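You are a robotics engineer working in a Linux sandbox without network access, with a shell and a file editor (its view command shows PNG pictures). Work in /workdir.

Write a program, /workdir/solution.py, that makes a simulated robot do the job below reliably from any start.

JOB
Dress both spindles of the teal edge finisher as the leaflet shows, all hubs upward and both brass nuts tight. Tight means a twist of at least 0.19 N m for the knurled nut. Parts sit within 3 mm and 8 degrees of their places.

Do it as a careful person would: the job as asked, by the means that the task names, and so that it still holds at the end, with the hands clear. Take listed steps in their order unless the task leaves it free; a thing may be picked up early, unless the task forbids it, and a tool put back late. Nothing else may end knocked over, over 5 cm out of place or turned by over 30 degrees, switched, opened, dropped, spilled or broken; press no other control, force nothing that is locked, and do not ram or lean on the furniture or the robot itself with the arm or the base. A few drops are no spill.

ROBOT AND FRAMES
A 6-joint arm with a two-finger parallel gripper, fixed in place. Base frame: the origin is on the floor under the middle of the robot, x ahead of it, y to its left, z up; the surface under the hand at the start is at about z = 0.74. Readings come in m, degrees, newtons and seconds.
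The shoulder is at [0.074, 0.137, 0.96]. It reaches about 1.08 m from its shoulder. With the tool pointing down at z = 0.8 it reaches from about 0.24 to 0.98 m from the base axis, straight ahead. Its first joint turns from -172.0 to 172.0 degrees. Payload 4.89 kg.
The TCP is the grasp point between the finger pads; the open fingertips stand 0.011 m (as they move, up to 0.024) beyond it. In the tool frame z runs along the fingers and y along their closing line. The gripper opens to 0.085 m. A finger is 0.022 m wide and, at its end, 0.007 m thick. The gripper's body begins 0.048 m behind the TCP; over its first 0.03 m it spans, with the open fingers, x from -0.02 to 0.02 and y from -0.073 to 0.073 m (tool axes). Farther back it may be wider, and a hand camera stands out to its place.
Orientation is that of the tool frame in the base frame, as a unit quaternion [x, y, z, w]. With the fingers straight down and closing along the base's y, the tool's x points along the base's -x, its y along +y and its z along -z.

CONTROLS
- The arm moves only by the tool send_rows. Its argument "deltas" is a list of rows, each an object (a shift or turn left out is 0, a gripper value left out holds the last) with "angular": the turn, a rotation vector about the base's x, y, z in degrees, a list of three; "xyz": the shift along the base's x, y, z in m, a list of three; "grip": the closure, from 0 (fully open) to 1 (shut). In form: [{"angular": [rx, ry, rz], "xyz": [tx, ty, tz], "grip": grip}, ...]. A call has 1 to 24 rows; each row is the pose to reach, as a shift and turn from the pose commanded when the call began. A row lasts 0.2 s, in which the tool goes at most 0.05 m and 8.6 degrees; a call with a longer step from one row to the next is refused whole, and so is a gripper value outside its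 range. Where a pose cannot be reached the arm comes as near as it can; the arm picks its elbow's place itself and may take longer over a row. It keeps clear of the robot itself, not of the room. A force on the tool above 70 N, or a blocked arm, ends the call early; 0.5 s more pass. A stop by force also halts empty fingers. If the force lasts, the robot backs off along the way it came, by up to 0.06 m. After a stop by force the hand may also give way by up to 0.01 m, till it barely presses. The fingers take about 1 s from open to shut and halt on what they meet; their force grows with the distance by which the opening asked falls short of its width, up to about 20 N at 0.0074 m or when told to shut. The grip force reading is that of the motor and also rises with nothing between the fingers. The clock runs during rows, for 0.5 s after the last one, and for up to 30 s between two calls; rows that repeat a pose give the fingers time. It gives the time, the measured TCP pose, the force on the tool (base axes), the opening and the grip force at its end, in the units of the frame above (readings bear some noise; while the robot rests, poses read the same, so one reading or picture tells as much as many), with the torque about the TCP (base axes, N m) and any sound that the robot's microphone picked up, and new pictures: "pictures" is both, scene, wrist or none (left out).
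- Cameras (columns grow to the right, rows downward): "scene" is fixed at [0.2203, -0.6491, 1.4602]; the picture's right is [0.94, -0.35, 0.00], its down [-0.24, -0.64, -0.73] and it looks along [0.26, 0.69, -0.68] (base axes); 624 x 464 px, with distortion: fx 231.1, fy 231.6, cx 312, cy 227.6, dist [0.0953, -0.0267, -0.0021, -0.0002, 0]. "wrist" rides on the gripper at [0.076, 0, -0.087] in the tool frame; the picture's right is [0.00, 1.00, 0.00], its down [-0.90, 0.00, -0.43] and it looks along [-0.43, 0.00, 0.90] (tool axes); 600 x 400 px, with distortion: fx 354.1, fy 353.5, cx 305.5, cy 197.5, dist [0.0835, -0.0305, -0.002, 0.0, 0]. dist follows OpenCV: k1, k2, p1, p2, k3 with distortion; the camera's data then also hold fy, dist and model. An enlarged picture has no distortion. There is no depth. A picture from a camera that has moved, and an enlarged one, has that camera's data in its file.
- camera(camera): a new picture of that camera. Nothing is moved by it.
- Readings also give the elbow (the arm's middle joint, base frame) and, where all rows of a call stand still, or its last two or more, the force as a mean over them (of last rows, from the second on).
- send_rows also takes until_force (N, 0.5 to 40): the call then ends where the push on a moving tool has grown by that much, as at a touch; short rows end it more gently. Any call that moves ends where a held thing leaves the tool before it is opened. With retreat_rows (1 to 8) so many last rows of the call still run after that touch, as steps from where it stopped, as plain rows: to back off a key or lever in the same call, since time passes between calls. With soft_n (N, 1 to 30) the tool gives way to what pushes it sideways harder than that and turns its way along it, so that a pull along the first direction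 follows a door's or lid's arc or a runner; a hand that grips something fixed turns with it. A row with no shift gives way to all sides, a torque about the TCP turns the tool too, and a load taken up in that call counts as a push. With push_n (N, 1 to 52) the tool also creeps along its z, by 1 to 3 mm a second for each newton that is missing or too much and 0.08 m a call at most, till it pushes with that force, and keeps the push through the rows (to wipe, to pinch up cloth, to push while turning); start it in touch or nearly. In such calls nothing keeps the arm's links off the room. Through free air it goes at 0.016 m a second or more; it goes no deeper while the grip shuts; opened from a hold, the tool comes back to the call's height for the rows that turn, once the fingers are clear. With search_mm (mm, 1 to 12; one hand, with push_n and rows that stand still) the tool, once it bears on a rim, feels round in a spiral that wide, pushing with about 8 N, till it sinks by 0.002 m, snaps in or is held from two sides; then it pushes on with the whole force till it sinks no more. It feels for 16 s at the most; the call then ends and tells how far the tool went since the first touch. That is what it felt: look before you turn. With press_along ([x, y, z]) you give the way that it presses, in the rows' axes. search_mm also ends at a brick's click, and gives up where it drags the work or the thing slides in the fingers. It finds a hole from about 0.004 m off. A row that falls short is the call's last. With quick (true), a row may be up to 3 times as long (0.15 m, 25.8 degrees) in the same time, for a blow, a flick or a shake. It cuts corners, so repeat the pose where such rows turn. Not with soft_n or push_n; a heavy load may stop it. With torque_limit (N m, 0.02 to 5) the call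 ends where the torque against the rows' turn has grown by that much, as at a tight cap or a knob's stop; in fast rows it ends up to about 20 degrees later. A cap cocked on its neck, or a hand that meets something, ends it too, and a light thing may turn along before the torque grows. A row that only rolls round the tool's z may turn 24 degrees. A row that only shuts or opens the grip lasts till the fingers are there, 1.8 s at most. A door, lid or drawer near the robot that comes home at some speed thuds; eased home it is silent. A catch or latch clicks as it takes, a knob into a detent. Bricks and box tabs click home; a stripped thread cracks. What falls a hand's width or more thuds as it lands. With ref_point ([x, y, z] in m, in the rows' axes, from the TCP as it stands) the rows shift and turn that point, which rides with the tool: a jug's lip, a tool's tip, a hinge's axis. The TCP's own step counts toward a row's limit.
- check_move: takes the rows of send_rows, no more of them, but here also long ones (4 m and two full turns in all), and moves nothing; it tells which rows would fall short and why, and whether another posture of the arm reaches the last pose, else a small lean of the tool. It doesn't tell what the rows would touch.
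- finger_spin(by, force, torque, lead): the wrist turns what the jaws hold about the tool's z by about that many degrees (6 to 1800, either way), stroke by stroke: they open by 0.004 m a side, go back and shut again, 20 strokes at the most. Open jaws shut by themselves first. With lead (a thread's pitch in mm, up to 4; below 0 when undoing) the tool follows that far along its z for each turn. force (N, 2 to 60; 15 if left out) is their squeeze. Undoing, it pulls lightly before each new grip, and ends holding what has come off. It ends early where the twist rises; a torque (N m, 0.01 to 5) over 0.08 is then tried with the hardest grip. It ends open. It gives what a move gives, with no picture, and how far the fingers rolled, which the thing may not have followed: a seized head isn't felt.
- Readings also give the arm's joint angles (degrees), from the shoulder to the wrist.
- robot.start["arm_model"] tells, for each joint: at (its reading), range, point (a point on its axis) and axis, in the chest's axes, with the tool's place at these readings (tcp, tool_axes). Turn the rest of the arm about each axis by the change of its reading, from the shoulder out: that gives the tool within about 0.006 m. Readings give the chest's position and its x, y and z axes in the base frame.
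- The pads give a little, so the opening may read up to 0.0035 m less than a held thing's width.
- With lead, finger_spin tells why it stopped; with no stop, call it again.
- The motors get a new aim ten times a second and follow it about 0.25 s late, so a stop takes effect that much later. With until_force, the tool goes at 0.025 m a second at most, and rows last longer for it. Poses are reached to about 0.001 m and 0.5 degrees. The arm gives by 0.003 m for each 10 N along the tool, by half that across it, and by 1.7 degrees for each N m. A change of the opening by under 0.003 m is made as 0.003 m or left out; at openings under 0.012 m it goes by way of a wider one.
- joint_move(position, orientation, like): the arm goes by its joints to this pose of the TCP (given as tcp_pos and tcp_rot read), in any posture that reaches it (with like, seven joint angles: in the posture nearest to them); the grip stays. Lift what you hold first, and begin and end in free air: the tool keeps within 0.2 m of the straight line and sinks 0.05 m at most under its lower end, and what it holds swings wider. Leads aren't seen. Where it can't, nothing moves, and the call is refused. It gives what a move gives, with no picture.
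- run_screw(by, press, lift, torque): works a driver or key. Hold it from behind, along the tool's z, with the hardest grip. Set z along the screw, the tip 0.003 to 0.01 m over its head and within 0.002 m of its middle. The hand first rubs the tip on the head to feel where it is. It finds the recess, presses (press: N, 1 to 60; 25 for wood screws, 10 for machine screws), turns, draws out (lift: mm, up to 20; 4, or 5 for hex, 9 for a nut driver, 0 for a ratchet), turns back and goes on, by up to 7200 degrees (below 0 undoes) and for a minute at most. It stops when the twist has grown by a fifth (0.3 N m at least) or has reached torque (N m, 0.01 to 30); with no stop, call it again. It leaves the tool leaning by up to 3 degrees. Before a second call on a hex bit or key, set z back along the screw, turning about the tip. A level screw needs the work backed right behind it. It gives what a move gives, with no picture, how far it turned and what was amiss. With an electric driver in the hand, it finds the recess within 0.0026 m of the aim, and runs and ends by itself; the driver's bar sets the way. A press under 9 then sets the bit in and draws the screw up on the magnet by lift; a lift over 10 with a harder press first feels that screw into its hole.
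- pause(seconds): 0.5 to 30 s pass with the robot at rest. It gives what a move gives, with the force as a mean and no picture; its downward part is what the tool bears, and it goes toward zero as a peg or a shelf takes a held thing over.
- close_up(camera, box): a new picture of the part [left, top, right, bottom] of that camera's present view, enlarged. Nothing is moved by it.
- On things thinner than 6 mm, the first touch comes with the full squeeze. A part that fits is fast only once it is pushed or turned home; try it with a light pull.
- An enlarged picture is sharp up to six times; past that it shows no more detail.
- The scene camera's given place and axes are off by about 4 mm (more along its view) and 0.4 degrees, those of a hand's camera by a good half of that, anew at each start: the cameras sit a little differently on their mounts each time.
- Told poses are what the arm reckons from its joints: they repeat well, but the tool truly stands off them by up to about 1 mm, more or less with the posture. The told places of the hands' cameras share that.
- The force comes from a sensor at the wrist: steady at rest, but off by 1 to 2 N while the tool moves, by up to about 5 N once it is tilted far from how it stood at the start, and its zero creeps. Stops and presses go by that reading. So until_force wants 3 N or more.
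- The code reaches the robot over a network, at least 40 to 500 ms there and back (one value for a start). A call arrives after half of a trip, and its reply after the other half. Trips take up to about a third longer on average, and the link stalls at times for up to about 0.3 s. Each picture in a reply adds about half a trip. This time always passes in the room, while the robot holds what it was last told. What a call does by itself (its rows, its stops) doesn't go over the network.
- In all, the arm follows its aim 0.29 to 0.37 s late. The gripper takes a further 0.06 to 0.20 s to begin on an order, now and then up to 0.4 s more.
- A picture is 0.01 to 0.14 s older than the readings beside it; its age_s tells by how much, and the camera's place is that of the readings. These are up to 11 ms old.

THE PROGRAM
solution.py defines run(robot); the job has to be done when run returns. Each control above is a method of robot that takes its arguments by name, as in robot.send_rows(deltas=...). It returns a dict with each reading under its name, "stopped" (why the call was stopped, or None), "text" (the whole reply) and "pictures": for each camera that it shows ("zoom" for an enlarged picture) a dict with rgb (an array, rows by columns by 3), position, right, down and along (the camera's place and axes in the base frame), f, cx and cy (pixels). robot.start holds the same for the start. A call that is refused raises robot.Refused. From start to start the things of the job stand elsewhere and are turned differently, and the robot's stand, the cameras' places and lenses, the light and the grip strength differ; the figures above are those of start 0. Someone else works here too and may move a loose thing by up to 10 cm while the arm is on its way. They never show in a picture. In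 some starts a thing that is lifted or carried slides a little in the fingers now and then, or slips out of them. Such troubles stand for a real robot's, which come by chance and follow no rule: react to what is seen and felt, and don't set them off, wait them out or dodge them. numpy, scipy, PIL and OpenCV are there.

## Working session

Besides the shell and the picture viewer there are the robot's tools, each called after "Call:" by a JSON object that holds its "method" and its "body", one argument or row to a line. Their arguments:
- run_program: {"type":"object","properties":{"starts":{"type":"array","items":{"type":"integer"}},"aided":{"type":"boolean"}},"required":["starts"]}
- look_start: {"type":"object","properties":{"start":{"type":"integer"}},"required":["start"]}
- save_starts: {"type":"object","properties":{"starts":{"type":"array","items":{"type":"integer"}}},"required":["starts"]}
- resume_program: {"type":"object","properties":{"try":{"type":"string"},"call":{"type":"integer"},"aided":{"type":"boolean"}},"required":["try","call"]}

Start 0 reads:
t: 0.0
tcp_pos: [0.554, 0.0837, 1.1283]
tcp_rot: [0.0, 1.0, 0.001, 0.0]
contact_force: [0.0, 0.0, 0.0]
wrist_torque: [0.0, 0.0, 0.0]
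gripper_width: 0.0852
grasp_force: 0.2
joint angles: [-6.0, -1.3, 0.0, 93.4, 92.2, 89.9, -5.9]
elbow: [0.0511, 0.008, 1.385]
chest position: [-0.0001, -0.0, 0.9599]
chest axes: [[1.0, -0.0004, 0.0], [0.0004, 1.0, 0.0], [0.0, 0.0, 1.0]]
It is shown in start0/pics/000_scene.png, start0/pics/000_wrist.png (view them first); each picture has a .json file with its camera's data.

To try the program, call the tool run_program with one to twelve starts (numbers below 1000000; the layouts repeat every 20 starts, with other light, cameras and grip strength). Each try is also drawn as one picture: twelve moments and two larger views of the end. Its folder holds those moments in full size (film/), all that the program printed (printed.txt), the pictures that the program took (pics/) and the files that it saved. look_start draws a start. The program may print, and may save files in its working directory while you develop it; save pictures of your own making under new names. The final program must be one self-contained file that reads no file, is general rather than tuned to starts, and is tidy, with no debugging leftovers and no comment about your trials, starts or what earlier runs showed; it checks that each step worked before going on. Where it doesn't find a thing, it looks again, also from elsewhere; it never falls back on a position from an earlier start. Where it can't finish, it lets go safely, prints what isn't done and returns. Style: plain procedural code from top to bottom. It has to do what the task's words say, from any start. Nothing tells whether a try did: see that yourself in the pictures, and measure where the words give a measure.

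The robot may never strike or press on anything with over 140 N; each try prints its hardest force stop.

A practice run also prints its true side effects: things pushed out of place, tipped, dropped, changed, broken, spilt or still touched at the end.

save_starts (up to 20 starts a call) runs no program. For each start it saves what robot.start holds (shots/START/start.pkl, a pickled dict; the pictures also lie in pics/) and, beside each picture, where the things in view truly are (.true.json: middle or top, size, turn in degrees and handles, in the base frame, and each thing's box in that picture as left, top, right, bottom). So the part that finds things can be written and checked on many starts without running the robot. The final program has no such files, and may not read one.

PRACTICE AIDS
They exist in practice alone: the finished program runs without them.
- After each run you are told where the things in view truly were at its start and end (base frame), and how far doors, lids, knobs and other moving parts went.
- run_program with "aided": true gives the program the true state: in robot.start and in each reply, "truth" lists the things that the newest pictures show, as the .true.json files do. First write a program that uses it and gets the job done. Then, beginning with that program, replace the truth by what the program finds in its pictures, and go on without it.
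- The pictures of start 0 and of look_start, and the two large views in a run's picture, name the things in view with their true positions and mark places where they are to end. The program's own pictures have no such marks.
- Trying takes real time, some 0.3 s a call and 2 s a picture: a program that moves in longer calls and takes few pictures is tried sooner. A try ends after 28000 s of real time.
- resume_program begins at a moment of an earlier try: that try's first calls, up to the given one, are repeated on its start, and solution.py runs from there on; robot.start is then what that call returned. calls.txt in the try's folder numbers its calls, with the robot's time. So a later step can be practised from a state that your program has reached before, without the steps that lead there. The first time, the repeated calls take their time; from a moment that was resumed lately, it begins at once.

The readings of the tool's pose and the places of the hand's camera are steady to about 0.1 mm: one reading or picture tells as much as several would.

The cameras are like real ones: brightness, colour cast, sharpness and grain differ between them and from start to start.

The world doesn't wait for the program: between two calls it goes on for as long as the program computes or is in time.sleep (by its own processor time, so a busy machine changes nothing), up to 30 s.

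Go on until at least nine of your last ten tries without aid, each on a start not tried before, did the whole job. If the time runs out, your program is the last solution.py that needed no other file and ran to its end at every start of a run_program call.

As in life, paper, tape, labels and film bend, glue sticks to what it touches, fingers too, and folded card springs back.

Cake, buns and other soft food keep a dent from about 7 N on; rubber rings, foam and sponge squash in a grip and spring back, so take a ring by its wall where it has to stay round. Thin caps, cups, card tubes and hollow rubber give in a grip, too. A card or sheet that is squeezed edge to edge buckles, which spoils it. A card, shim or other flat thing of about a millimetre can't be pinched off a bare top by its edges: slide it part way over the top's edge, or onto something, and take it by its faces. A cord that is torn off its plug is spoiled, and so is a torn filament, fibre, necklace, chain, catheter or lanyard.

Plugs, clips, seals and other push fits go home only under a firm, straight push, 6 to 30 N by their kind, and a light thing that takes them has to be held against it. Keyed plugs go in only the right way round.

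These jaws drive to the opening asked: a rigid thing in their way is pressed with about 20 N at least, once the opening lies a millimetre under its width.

```bash
cd /workdir; ls -laR . | head -50; cat start0/pics/*.json; nproc; free -g
```

```text
.:
total 16
drwxr-xr-x  4 agent agent 4096 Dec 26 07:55 .
drwxr-xr-x 22 root  root  4096 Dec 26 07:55 ..
drwxr-xr-x  2 agent agent 4096 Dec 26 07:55 pics
drwxr-xr-x  3 agent agent 4096 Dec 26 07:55 start0

./pics:
total 8
drwxr-xr-x 2 agent agent 4096 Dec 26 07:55 .
drwxr-xr-x 4 agent agent 4096 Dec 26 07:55 ..

./start0:
total 12
drwxr-xr-x 3 agent agent 4096 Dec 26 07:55 .
drwxr-xr-x 4 agent agent 4096 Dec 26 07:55 ..
drwxr-xr-x 2 agent agent 4096 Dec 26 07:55 pics

./start0/pics:
total 740
drwxr-xr-x 2 agent agent   4096 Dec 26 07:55 .
drwxr-xr-x 3 agent agent   4096 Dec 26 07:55 ..
-rw-r--r-- 1 agent agent    277 Jan  1  1970 000_scene.json
-rw-r--r-- 1 agent agent 403870 Jan  1  1970 000_scene.png
-rw-r--r-- 1 agent agent    269 Jan  1  1970 000_wrist.json
-rw-r--r-- 1 agent agent 333193 Jan  1  1970 000_wrist.png
{"position": [0.2203, -0.6491, 1.4602], "right": [0.937, -0.3492, 0.0], "down": [-0.2376, -0.6376, -0.7328], "along": [0.2559, 0.6866, -0.6805], "f": 231.1, "cx": 312.0, "cy": 227.6, "fy": 231.6, "dist": [0.0953, -0.0267, -0.0021, -0.0002, 0], "model": "radial", "age_s": 0.08}{"position": [0.4784, 0.0828, 1.2151], "right": [0.0015, 1.0, 0.003], "down": [0.9022, -0.0027, 0.4313], "along": [0.4313, 0.0021, -0.9022], "f": 354.1, "cx": 305.5, "cy": 197.5, "fy": 353.5, "dist": [0.0835, -0.0305, -0.002, 0.0, 0], "model": "radial", "age_s": 0.018}2
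               total        used        free      shared  buff/cache   available
Mem:               3           0           3           0           0           3
Swap:              0           0           0
```

View /workdir/start0/pics/000_scene.png

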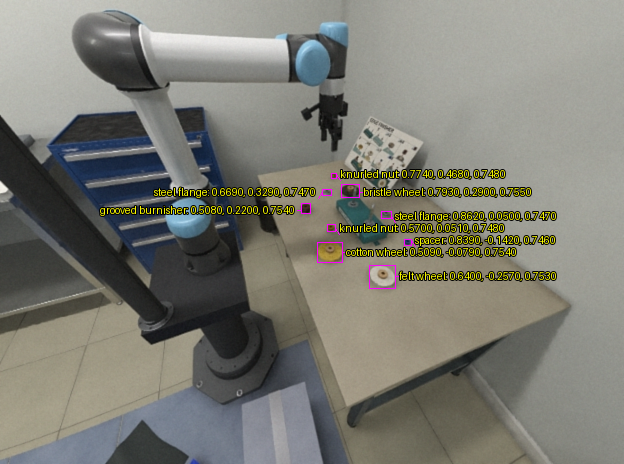

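View /workdir/start0/pics/000_wrist.png

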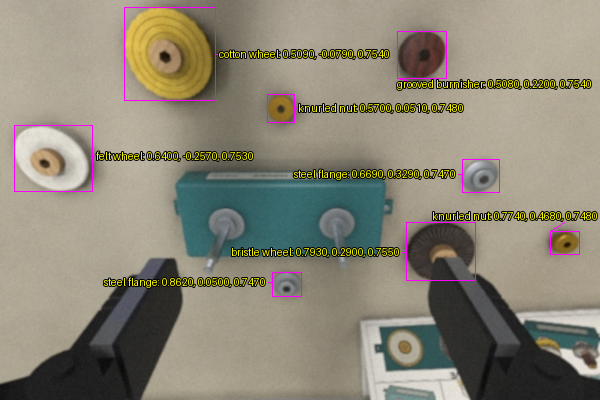

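Call:
{"method": "save_starts", "body": {
  "starts": [0,1,2,3,4,5,6,7,8,9,10,11,12,13,14,15,16,17,18,19]
}}

```text
shots/0: start.pkl, pics/000_scene.true.json, pics/000_wrist.true.json
shots/1: start.pkl, pics/000_scene.true.json, pics/000_wrist.true.json
shots/2: start.pkl, pics/000_scene.true.json, pics/000_wrist.true.json
shots/3: start.pkl, pics/000_scene.true.json, pics/000_wrist.true.json
shots/4: start.pkl, pics/000_scene.true.json, pics/000_wrist.true.json
shots/5: start.pkl, pics/000_scene.true.json, pics/000_wrist.true.json
shots/6: start.pkl, pics/000_scene.true.json, pics/000_wrist.true.json
shots/7: start.pkl, pics/000_scene.true.json, pics/000_wrist.true.json
shots/8: start.pkl, pics/000_scene.true.json, pics/000_wrist.true.json
shots/9: start.pkl, pics/000_scene.true.json, pics/000_wrist.true.json
shots/10: start.pkl, pics/000_scene.true.json, pics/000_wrist.true.json
shots/11: start.pkl, pics/000_scene.true.json, pics/000_wrist.true.json
shots/12: start.pkl, pics/000_scene.true.json, pics/000_wrist.true.json
shots/13: start.pkl, pics/000_scene.true.json, pics/000_wrist.true.json
shots/14: start.pkl, pics/000_scene.true.json, pics/000_wrist.true.json
shots/15: start.pkl, pics/000_scene.true.json, pics/000_wrist.true.json
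shots/16: start.pkl, pics/000_scene.true.json, pics/000_wrist.true.json
shots/17: start.pkl, pics/000_scene.true.json, pics/000_wrist.true.json
shots/18: start.pkl, pics/000_scene.true.json, pics/000_wrist.true.json
shots/19: start.pkl, pics/000_scene.true.json, pics/000_wrist.true.json
```

Call:
{"method": "look_start", "body": {
  "start": 1
}}

```text
t: 0.0
tcp_pos: [0.4335, -0.4385, 1.1392]
tcp_rot: [0.0, 1.0, 0.0, 0.0]
contact_force: [0.0, 0.0, 0.0]
wrist_torque: [0.0, 0.0, 0.0]
gripper_width: 0.0851
grasp_force: 0.1
joint angles: [-63.0, 9.2, 0.0, 80.6, 89.8, 90.0, -63.0]
elbow: [0.0972, -0.057, 1.3799]
chest position: [-0.0001, -0.0002, 0.9602]
chest axes: [[1.0, -0.0004, 0.0], [0.0004, 1.0, 0.0], [0.0, 0.0, 1.0]]
pictures: runs/002_start1/pics/000_scene.png, runs/002_start1/pics/000_wrist.png
```

```bash
cd /workdir; ls shots/0 shots/0/pics; cat shots/0/pics/*.true.json; python3 -c "
import pickle
d=pickle.load(open('shots/0/start.pkl','rb'))
for k,v in d.items():
    if k!='pictures': print(k,v)
for k,v in d['pictures'].items(): print(k,{a:(b if a!='rgb' else b.shape) for a,b in v.items()})
"; python3 -c "import cv2,scipy,numpy,sys;print(cv2.__version__,scipy.__version__,numpy.__version__,sys.version)"; pip list 2>/dev/null
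```

```text
shots/0:
pics
start.pkl

shots/0/pics:
000_scene.json
000_scene.png
000_scene.true.json
000_wrist.json
000_wrist.png
000_wrist.true.json
{"time_s": 0.0, "things": [{"name": "steel flange", "centre": [0.669, 0.329, 0.747], "size": [0.048, 0.048, 0.014], "yaw": 99.0, "tilt": 0, "foot_top_z": [0.74, 0.754], "box": [322, 189, 331, 195]}, {"name": "bristle wheel", "centre": [0.793, 0.29, 0.755], "size": [0.1, 0.1, 0.03], "yaw": 97.0, "tilt": 0, "foot_top_z": [0.74, 0.77], "box": [341, 184, 359, 197]}, {"name": "grooved burnisher", "centre": [0.508, 0.22, 0.754], "size": [0.048, 0.048, 0.028], "yaw": -126.0, "tilt": 0, "foot_top_z": [0.74, 0.768], "box": [301, 203, 310, 213]}, {"name": "steel flange", "centre": [0.862, 0.05, 0.747], "size": [0.048, 0.048, 0.014], "yaw": 63.0, "tilt": 0, "foot_top_z": [0.74, 0.754], "box": [381, 211, 391, 218]}, {"name": "cotton wheel", "centre": [0.509, -0.079, 0.754], "size": [0.1, 0.1, 0.028], "yaw": 144.0, "tilt": 0, "foot_top_z": [0.74, 0.768], "box": [317, 242, 342, 262]}, {"name": "felt wheel", "centre": [0.64, -0.257, 0.753], "size": [0.09, 0.09, 0.026], "yaw": 19.0, "tilt": 0, "foot_top_z": [0.74, 0.766], "box": [369, 265, 395, 288]}, {"name": "spacer", "centre": [0.839, -0.142, 0.746], "size": [0.026, 0.026, 0.012], "yaw": -151.0, "tilt": 0, "foot_top_z": [0.74, 0.752], "box": [404, 239, 411, 245]}, {"name": "knurled nut", "centre": [0.774, 0.468, 0.748], "size": [0.034, 0.034, 0.016], "yaw": -72.0, "tilt": 0, "foot_top_z": [0.74, 0.756], "box": [331, 173, 336, 178]}, {"name": "knurled nut", "centre": [0.57, 0.051, 0.748], "size": [0.034, 0.034, 0.016], "yaw": 68.0, "tilt": 0, "foot_top_z": [0.74, 0.756], "box": [327, 224, 335, 231]}]}{"time_s": 0.0, "things": [{"name": "steel flange", "centre": [0.669, 0.329, 0.747], "size":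 [0.048, 0.048, 0.014], "yaw": 99.0, "tilt": 0, "foot_top_z": [0.74, 0.754], "box": [462, 159, 499, 192]}, {"name": "bristle wheel", "centre": [0.793, 0.29, 0.755], "size": [0.1, 0.1, 0.03], "yaw": 97.0, "tilt": 0, "foot_top_z": [0.74, 0.77], "box": [406, 222, 475, 280]}, {"name": "grooved burnisher", "centre": [0.508, 0.22, 0.754], "size": [0.048, 0.048, 0.028], "yaw": -126.0, "tilt": 0, "foot_top_z": [0.74, 0.768], "box": [397, 31, 446, 78]}, {"name": "steel flange", "centre": [0.862, 0.05, 0.747], "size": [0.048, 0.048, 0.014], "yaw": 63.0, "tilt": 0, "foot_top_z": [0.74, 0.754], "box": [272, 272, 301, 296]}, {"name": "cotton wheel", "centre": [0.509, -0.079, 0.754], "size": [0.1, 0.1, 0.028], "yaw": 144.0, "tilt": 0, "foot_top_z": [0.74, 0.768], "box": [124, 7, 215, 100]}, {"name": "felt wheel", "centre": [0.64, -0.257, 0.753], "size": [0.09, 0.09, 0.026], "yaw": 19.0, "tilt": 0, "foot_top_z": [0.74, 0.766], "box": [14, 125, 92, 191]}, {"name": "spacer", "centre": [0.839, -0.142, 0.746], "size": [0.026, 0.026, 0.012], "yaw": -151.0, "tilt": 0, "foot_top_z": [0.74, 0.752]}, {"name": "knurled nut", "centre": [0.774, 0.468, 0.748], "size": [0.034, 0.034, 0.016], "yaw": -72.0, "tilt": 0, "foot_top_z": [0.74, 0.756], "box": [550, 231, 579, 254]}, {"name": "knurled nut", "centre": [0.57, 0.051, 0.748], "size": [0.034, 0.034, 0.016], "yaw": 68.0, "tilt": 0, "foot_top_z": [0.74, 0.756], "box": [267, 94, 294, 122]}]}stopped None
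text t: 0.0
tcp_pos: [0.554, 0.0837, 1.1283]
tcp_rot: [0.0, 1.0, 0.001, 0.0]
contact_force: [0.0, 0.0, 0.0]
wrist_torque: [0.0, 0.0, 0.0]
gripper_width: 0.0852
grasp_force: 0.2
joint angles: [-6.0, -1.3, 0.0, 93.4, 92.2, 89.9, -5.9]
elbow: [0.0511, 0.008, 1.385]
chest position: [-0.0001, -0.0, 0.9599]
chest axes: [[1.0, -0.0004, 0.0], [0.0004, 1.0, 0.0], [0.0, 0.0, 1.0]]
t 0.0
tcp_pos [0.554, 0.0837, 1.1283]
tcp_rot [0.0, 1.0, 0.001, 0.0]
contact_force [0.0, 0.0, 0.0]
wrist_torque [0.0, 0.0, 0.0]
gripper_width 0.0852
grasp_force 0.2
joint angles [-6.0, -1.3, 0.0, 93.4, 92.2, 89.9, -5.9]
elbow [0.0511, 0.008, 1.385]
chest position [-0.0001, -0.0, 0.9599]
chest axes [[1.0, -0.0004, 0.0], [0.0004, 1.0, 0.0], [0.0, 0.0, 1.0]]
arm_model {'at': [-5.96, -1.27, 0.0, 93.41, 92.17, 89.86, -5.93], 'range': [[-170.0, 170.0], [-95.0, 112.0], [0.0, 0.0], [2.0, 164.0], [-66.0, 273.0], [-170.0, 170.0], [-175.0, 175.0]], 'point': [[0.06, 0.0, 0.0], [0.0743, 0.1373, 0.0], [0.0743, 0.1373, 0.0], [0.0513, 0.0079, 0.4249], [0.441, -0.0327, 0.4103], [0.4541, 0.0936, 0.4103], [0.5537, 0.0835, 0.3103]], 'axis': [[0.0, 0.0, 1.0], [0.1037, 0.9946, 0.0], [0.0, 0.0, 0.0], [0.1037, 0.9946, 0.0], [-0.1037, -0.9946, 0.0], [-0.9946, 0.1037, -0.0006], [0.0008, 0.0024, -1.0]], 'slides': [False, False, False, False, False, False, False], 'tcp': [0.5538, 0.0838, 0.1683], 'tool_axes': [[-1.0, 0.0004, -0.0008], [0.0004, 1.0, 0.0024], [0.0008, 0.0024, -1.0]]}
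scene {'position': array([ 0.2203, -0.6491,  1.4602]), 'right': array([ 0.937 , -0.3492,  0.    ]), 'down': array([-0.2376, -0.6376, -0.7328]), 'along': array([ 0.2559,  0.6866, -0.6805]), 'f': 231.1, 'cx': 312.0, 'cy': 227.6, 'fy': 231.6, 'dist': array([ 0.0953, -0.0267, -0.0021, -0.0002,  0.    ]), 'model': 'radial', 'age_s': 0.08, 'rgb': (464, 624, 3)}
wrist {'position': array([0.4784, 0.0828, 1.2151]), 'right': array([0.0015, 1.    , 0.003 ]), 'down': array([ 0.9022, -0.0027,  0.4313]), 'along': array([ 0.4313,  0.0021, -0.9022]), 'f': 354.1, 'cx': 305.5, 'cy': 197.5, 'fy': 353.5, 'dist': array([ 0.0835, -0.0305, -0.002 ,  0.    ,  0.    ]), 'model': 'radial', 'age_s': 0.018, 'rgb': (400, 600, 3)}
4.12.0 1.16.1 2.3.5 3.13.15 (main, Aug  5 2026, 12:25:43) [GCC 15.3.0]
```

View /workdir/runs/002_start1/pics/000_scene.png

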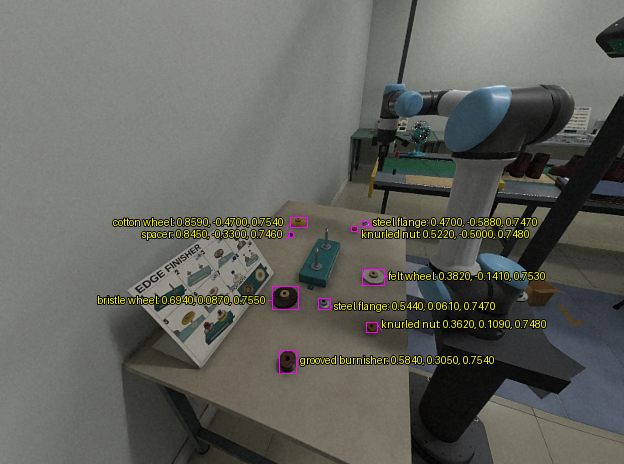

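View /workdir/runs/002_start1/pics/000_wrist.png

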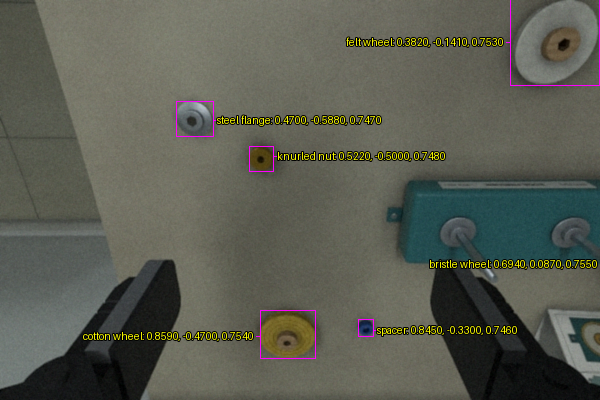

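```bash
cd /workdir; mkdir -p dev; cat > dev/mont.py <<'E'
import cv2,numpy as np,pickle,sys
for cam in ['scene','wrist']:
  for g in range(2):
    ims=[]
    for s in range(g*10,g*10+10):
        d=pickle.load(open(f'shots/{s}/start.pkl','rb'))
        im=d['pictures'][cam]['rgb'][:,:,::-1].copy()
        im=cv2.resize(im,(600,440))
        cv2.putText(im,str(s),(10,30),0,1,(0,0,255),2)
        ims.append(im)
    ims+= [ims[0]*0]*2
    cv2.imwrite(f'dev/m_{cam}{g}.png',np.vstack([np.hstack(ims[i*3:i*3+3]) for i in range(4)]))
for s in range(20):
    d=pickle.load(open(f'shots/{s}/start.pkl','rb'))
    print(s,d['tcp_pos'],d['tcp_rot'],d['joint angles'],d['chest position'])
    for c in ['scene','wrist']:
        p=d['pictures'][c]; print('   ',c,p['position'],p['along'],p['f'],p['rgb'].shape,p.get('dist'),p.get('model'))
E
python3 dev/mont.py
```

```text
0 [0.554, 0.0837, 1.1283] [0.0, 1.0, 0.001, 0.0] [-6.0, -1.3, 0.0, 93.4, 92.2, 89.9, -5.9] [-0.0001, -0.0, 0.9599]
    scene [ 0.2203 -0.6491  1.4602] [ 0.2559  0.6866 -0.6805] 231.1 (464, 624, 3) [ 0.0953 -0.0267 -0.0021 -0.0002  0.    ] radial
    wrist [0.4784 0.0828 1.2151] [ 0.4313  0.0021 -0.9022] 354.1 (400, 600, 3) [ 0.0835 -0.0305 -0.002   0.      0.    ] radial
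1 [0.4335, -0.4385, 1.1392] [0.0, 1.0, 0.0, 0.0] [-63.0, 9.2, 0.0, 80.6, 89.8, 90.0, -63.0] [-0.0001, -0.0002, 0.9602]
    scene [0.4003 0.649  1.4604] [ 0.271  -0.803  -0.5308] 230.5 (464, 624, 3) [ 0.0953 -0.0267 -0.0021 -0.0002  0.    ] radial
    wrist [ 0.3578 -0.438   1.2259] [ 4.312e-01 -5.000e-04 -9.022e-01] 354.1 (400, 600, 3) [ 0.0835 -0.0305 -0.002   0.      0.    ] radial
2 [0.5041, -0.1344, 1.0762] [-0.001, 1.0, 0.0, 0.0] [-33.6, -5.7, 0.0, 105.2, 99.5, 90.0, -33.7] [0.0, 0.0001, 0.96]
    scene [ 0.051  -0.4995  1.3006] [ 0.881   0.3761 -0.287 ] 236.3 (464, 624, 3) [ 0.0953 -0.0267 -0.0021 -0.0002  0.    ] radial
    wrist [ 0.428  -0.1349  1.1631] [ 4.293e-01  9.000e-04 -9.032e-01] 354.1 (400, 600, 3) [ 0.0835 -0.0305 -0.002   0.      0.    ] radial
3 [0.4269, -0.2731, 1.1244] [0.0, 1.0, 0.001, 0.0] [-53.7, -7.3, 0.0, 99.5, 92.1, 90.0, -53.7] [0.0001, 0.0001, 0.9601]
    scene [0.4004 0.6492 1.4602] [ 0.3481 -0.6553 -0.6704] 279.3 (464, 624, 3) [ 0.0953 -0.0267 -0.0021 -0.0002  0.    ] radial
    wrist [ 0.3509 -0.2735  1.2114] [ 0.4295  0.0022 -0.903 ] 354.1 (400, 600, 3) [ 0.0835 -0.0305 -0.002   0.      0.    ] radial
4 [0.4893, 0.278, 1.1257] [-0.001, 1.0, 0.0, 0.001] [17.7, 0.3, 0.0, 92.3, 92.6, 90.0, 17.7] [-0.0, 0.0, 0.96]
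    scene [ 0.4008 -0.6493  1.3004] [ 0.6131  0.5906 -0.5247] 256.5 (464, 624, 3) [ 0.0953 -0.0267 -0.0021 -0.0002  0.    ] radial
    wrist [0.4135 0.2777 1.2125] [ 0.4319  0.0012 -0.9019] 354.1 (400, 600, 3) [ 0.0835 -0.0305 -0.002   0.      0.    ] radial
5 [0.6012, -0.0302, 1.1314] [0.0, 1.0, 0.0, 0.0] [-17.5, 4.5, 0.0, 87.0, 91.5, 90.0, -17.5] [0.0, 0.0001, 0.9599]
    scene [0.4001 0.6491 1.4601] [ 0.1097 -0.745  -0.658 ] 231.5 (464, 624, 3) [ 0.0953 -0.0267 -0.0021 -0.0002  0.    ] radial
    wrist [ 0.5257 -0.0297  1.2182] [ 0.4295  0.0014 -0.9031] 354.1 (400, 600, 3) [ 0.0835 -0.0305 -0.002   0.      0.    ] radial
6 [0.5557, 0.2295, 1.093] [0.0, 1.0, 0.0, 0.0] [10.7, 5.5, 0.0, 91.6, 97.1, 90.0, 10.6] [-0.0, -0.0001, 0.9599]
    scene [ 0.2209 -0.4995  1.4602] [ 0.7175  0.3472 -0.6039] 229.7 (464, 624, 3) [ 0.0953 -0.0267 -0.0021 -0.0002  0.    ] radial
    wrist [0.4796 0.2297 1.1799] [ 0.4299  0.0015 -0.9028] 354.1 (400, 600, 3) [ 0.0835 -0.0305 -0.002   0.      0.    ] radial
7 [0.3475, -0.2652, 1.0642] [0.001, 1.0, 0.0, 0.001] [-62.8, -16.4, 0.0, 115.4, 99.0, 89.9, -62.7] [0.0001, -0.0, 0.96]
    scene [0.4002 0.6491 1.4601] [ 0.1632 -0.7036 -0.6916] 320.5 (464, 624, 3) [ 0.0953 -0.0267 -0.0021 -0.0002  0.    ] radial
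    wrist [ 0.2711 -0.2652  1.1511] [ 0.4304 -0.     -0.9026] 354.1 (400, 600, 3) [ 0.0835 -0.0305 -0.002   0.      0.    ] radial
8 [0.4654, 0.1884, 1.0893] [0.0, 1.0, 0.0, 0.001] [7.5, -8.5, 0.0, 105.7, 97.2, 90.0, 7.6] [0.0002, -0.0, 0.96]
    scene [ 0.2205 -0.4984  1.4593] [ 0.1909  0.6686 -0.7188] 233.2 (464, 624, 3) [ 0.0953 -0.0267 -0.0021 -0.0002  0.    ] radial
    wrist [0.3888 0.1882 1.1757] [ 4.301e-01 -8.000e-04 -9.028e-01] 354.1 (400, 600, 3) [ 0.0835 -0.0305 -0.002   0.      0.    ] radial
9 [0.4221, -0.3461, 1.0617] [-0.002, 1.0, -0.002, 0.0] [-59.2, -0.2, 0.0, 102.2, 102.2, 90.0, -59.3] [-0.0001, 0.0001, 0.9601]
    scene [ 0.0508 -0.4994  1.3003] [ 0.6848  0.4917 -0.5379] 283.3 (464, 624, 3) [ 0.0953 -0.0267 -0.0021 -0.0002  0.    ] radial
    wrist [ 0.3465 -0.3466  1.1482] [ 0.4305 -0.0017 -0.9026] 354.1 (400, 600, 3) [ 0.0835 -0.0305 -0.002   0.      0.    ] radial
10 [0.5004, 0.2429, 1.1355] [0.0, 1.0, 0.0, 0.001] [13.4, -1.0, 0.0, 92.0, 91.1, 90.0, 13.4] [-0.0001, 0.0001, 0.9603]
    scene [ 0.0507 -0.4992  1.4604] [ 0.5658  0.6455 -0.5129] 260.5 (464, 624, 3) [ 0.0953 -0.0267 -0.0021 -0.0002  0.    ] radial
    wrist [0.4253 0.2432 1.2225] [ 4.321e-01 -7.000e-04 -9.018e-01] 354.1 (400, 600, 3) [ 0.0835 -0.0305 -0.002   0.      0.    ] radial
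11 [0.5495, -0.0431, 1.1113] [-0.001, 1.0, 0.0, 0.0] [-20.8, -2.4, 0.0, 97.0, 94.5, 90.0, -20.9] [0.0, -0.0, 0.9601]
    scene [ 0.4    -0.649   1.3002] [ 0.0721  0.7432 -0.6651] 241.2 (464, 624, 3) [ 0.0953 -0.0267 -0.0021 -0.0002  0.    ] radial
    wrist [ 0.4741 -0.0431  1.1983] [ 4.299e-01  3.000e-04 -9.029e-01] 354.1 (400, 600, 3) [ 0.0835 -0.0305 -0.002   0.      0.    ] radial
12 [0.4973, -0.1237, 1.0524] [0.0, 1.0, 0.0, 0.0] [-32.9, -6.4, 0.0, 109.4, 102.9, 90.0, -32.9] [-0.0, -0.0001, 0.9602]
    scene [ 0.0506 -0.6492  1.3003] [ 0.5209  0.6001 -0.607 ] 238.2 (464, 624, 3) [ 0.0953 -0.0267 -0.0021 -0.0002  0.    ] radial
    wrist [ 0.4222 -0.1234  1.1393] [ 4.291e-01 -9.000e-04 -9.032e-01] 354.1 (400, 600, 3) [ 0.0835 -0.0305 -0.002   0.      0.    ] radial
13 [0.4863, -0.2225, 1.0938] [0.0, 1.0, 0.0, -0.002] [-43.6, -3.6, 0.0, 100.6, 97.0, 90.1, -43.7] [-0.0001, -0.0, 0.9601]
    scene [0.2207 0.4994 1.4602] [ 0.5535 -0.4795 -0.681 ] 270.2 (464, 624, 3) [ 0.0953 -0.0267 -0.0021 -0.0002  0.    ] radial
    wrist [ 0.411  -0.2218  1.1808] [ 4.277e-01  4.000e-04 -9.039e-01] 354.1 (400, 600, 3) [ 0.0835 -0.0305 -0.002   0.      0.    ] radial
14 [0.4123, -0.4236, 1.1337] [0.0, 1.0, 0.0, 0.0] [-64.3, 5.7, 0.0, 85.3, 91.0, 90.0, -64.3] [-0.0001, 0.0001, 0.96]
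    scene [0.2207 0.6491 1.4604] [ 0.5451 -0.7153 -0.4373] 232.2 (464, 624, 3) [ 0.0953 -0.0267 -0.0021 -0.0002  0.    ] radial
    wrist [ 0.336  -0.4237  1.2206] [ 4.294e-01  2.000e-04 -9.031e-01] 354.1 (400, 600, 3) [ 0.0835 -0.0305 -0.002   0.      0.    ] radial
15 [0.448, 0.1401, 1.1185] [0.0, 1.0, 0.0, -0.001] [0.9, -13.8, 0.0, 105.6, 91.7, 90.0, 0.9] [0.0001, -0.0002, 0.9599]
    scene [ 0.4005 -0.4992  1.3001] [ 0.3994  0.5898 -0.7019] 223.4 (464, 624, 3) [ 0.0953 -0.0267 -0.0021 -0.0002  0.    ] radial
    wrist [0.372  0.1405 1.2054] [ 0.4301 -0.0014 -0.9028] 354.1 (400, 600, 3) [ 0.0835 -0.0305 -0.002   0.      0.    ] radial
16 [0.5588, 0.0369, 1.0628] [0.001, 1.0, 0.0, 0.0] [-11.3, -0.3, 0.0, 102.1, 101.8, 90.0, -11.2] [-0.0002, 0.0001, 0.9602]
    scene [ 0.2207 -0.6493  1.4602] [ 0.5446  0.5155 -0.6616] 300.2 (464, 624, 3) [ 0.0953 -0.0267 -0.0021 -0.0002  0.    ] radial
    wrist [0.4825 0.0368 1.1499] [ 0.4308  0.0011 -0.9024] 354.1 (400, 600, 3) [ 0.0835 -0.0305 -0.002   0.      0.    ] radial
17 [0.3294, -0.3024, 1.0713] [0.0, 1.0, -0.001, 0.0] [-67.6, -14.4, 0.0, 113.0, 98.7, 90.0, -67.6] [-0.0001, -0.0001, 0.9601]
    scene [ 0.4003 -0.649   1.4603] [ 0.1974  0.7761 -0.599 ] 235.8 (464, 624, 3) [ 0.0953 -0.0267 -0.0021 -0.0002  0.    ] radial
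    wrist [ 0.2533 -0.3018  1.1582] [ 4.305e-01 -9.000e-04 -9.025e-01] 354.1 (400, 600, 3) [ 0.0835 -0.0305 -0.002   0.      0.    ] radial
18 [0.5241, 0.1989, 1.0755] [0.001, 1.0, 0.0, 0.001] [7.9, 0.1, 0.0, 99.9, 100.0, 90.0, 7.9] [-0.0002, 0.0001, 0.96]
    scene [ 0.4004 -0.6491  1.3003] [ 0.3195  0.7294 -0.6049] 249.4 (464, 624, 3) [ 0.0953 -0.0267 -0.0021 -0.0002  0.    ] radial
    wrist [0.4485 0.1992 1.1622] [ 4.319e-01 -6.000e-04 -9.019e-01] 354.1 (400, 600, 3) [ 0.0835 -0.0305 -0.002   0.      0.    ] radial
19 [0.5468, -0.3128, 1.0672] [0.0, 1.0, 0.0, 0.0] [-46.1, 10.4, 0.0, 89.6, 100.0, 90.0, -46.2] [0.0, 0.0, 0.96]
    scene [0.4009 0.4994 1.4602] [ 0.651  -0.4402 -0.6185] 280.3 (464, 624, 3) [ 0.0953 -0.0267 -0.0021 -0.0002  0.    ] radial
    wrist [ 0.4716 -0.3132  1.1541] [ 0.4295  0.0017 -0.903 ] 354.1 (400, 600, 3) [ 0.0835 -0.0305 -0.002   0.      0.    ] radial
```

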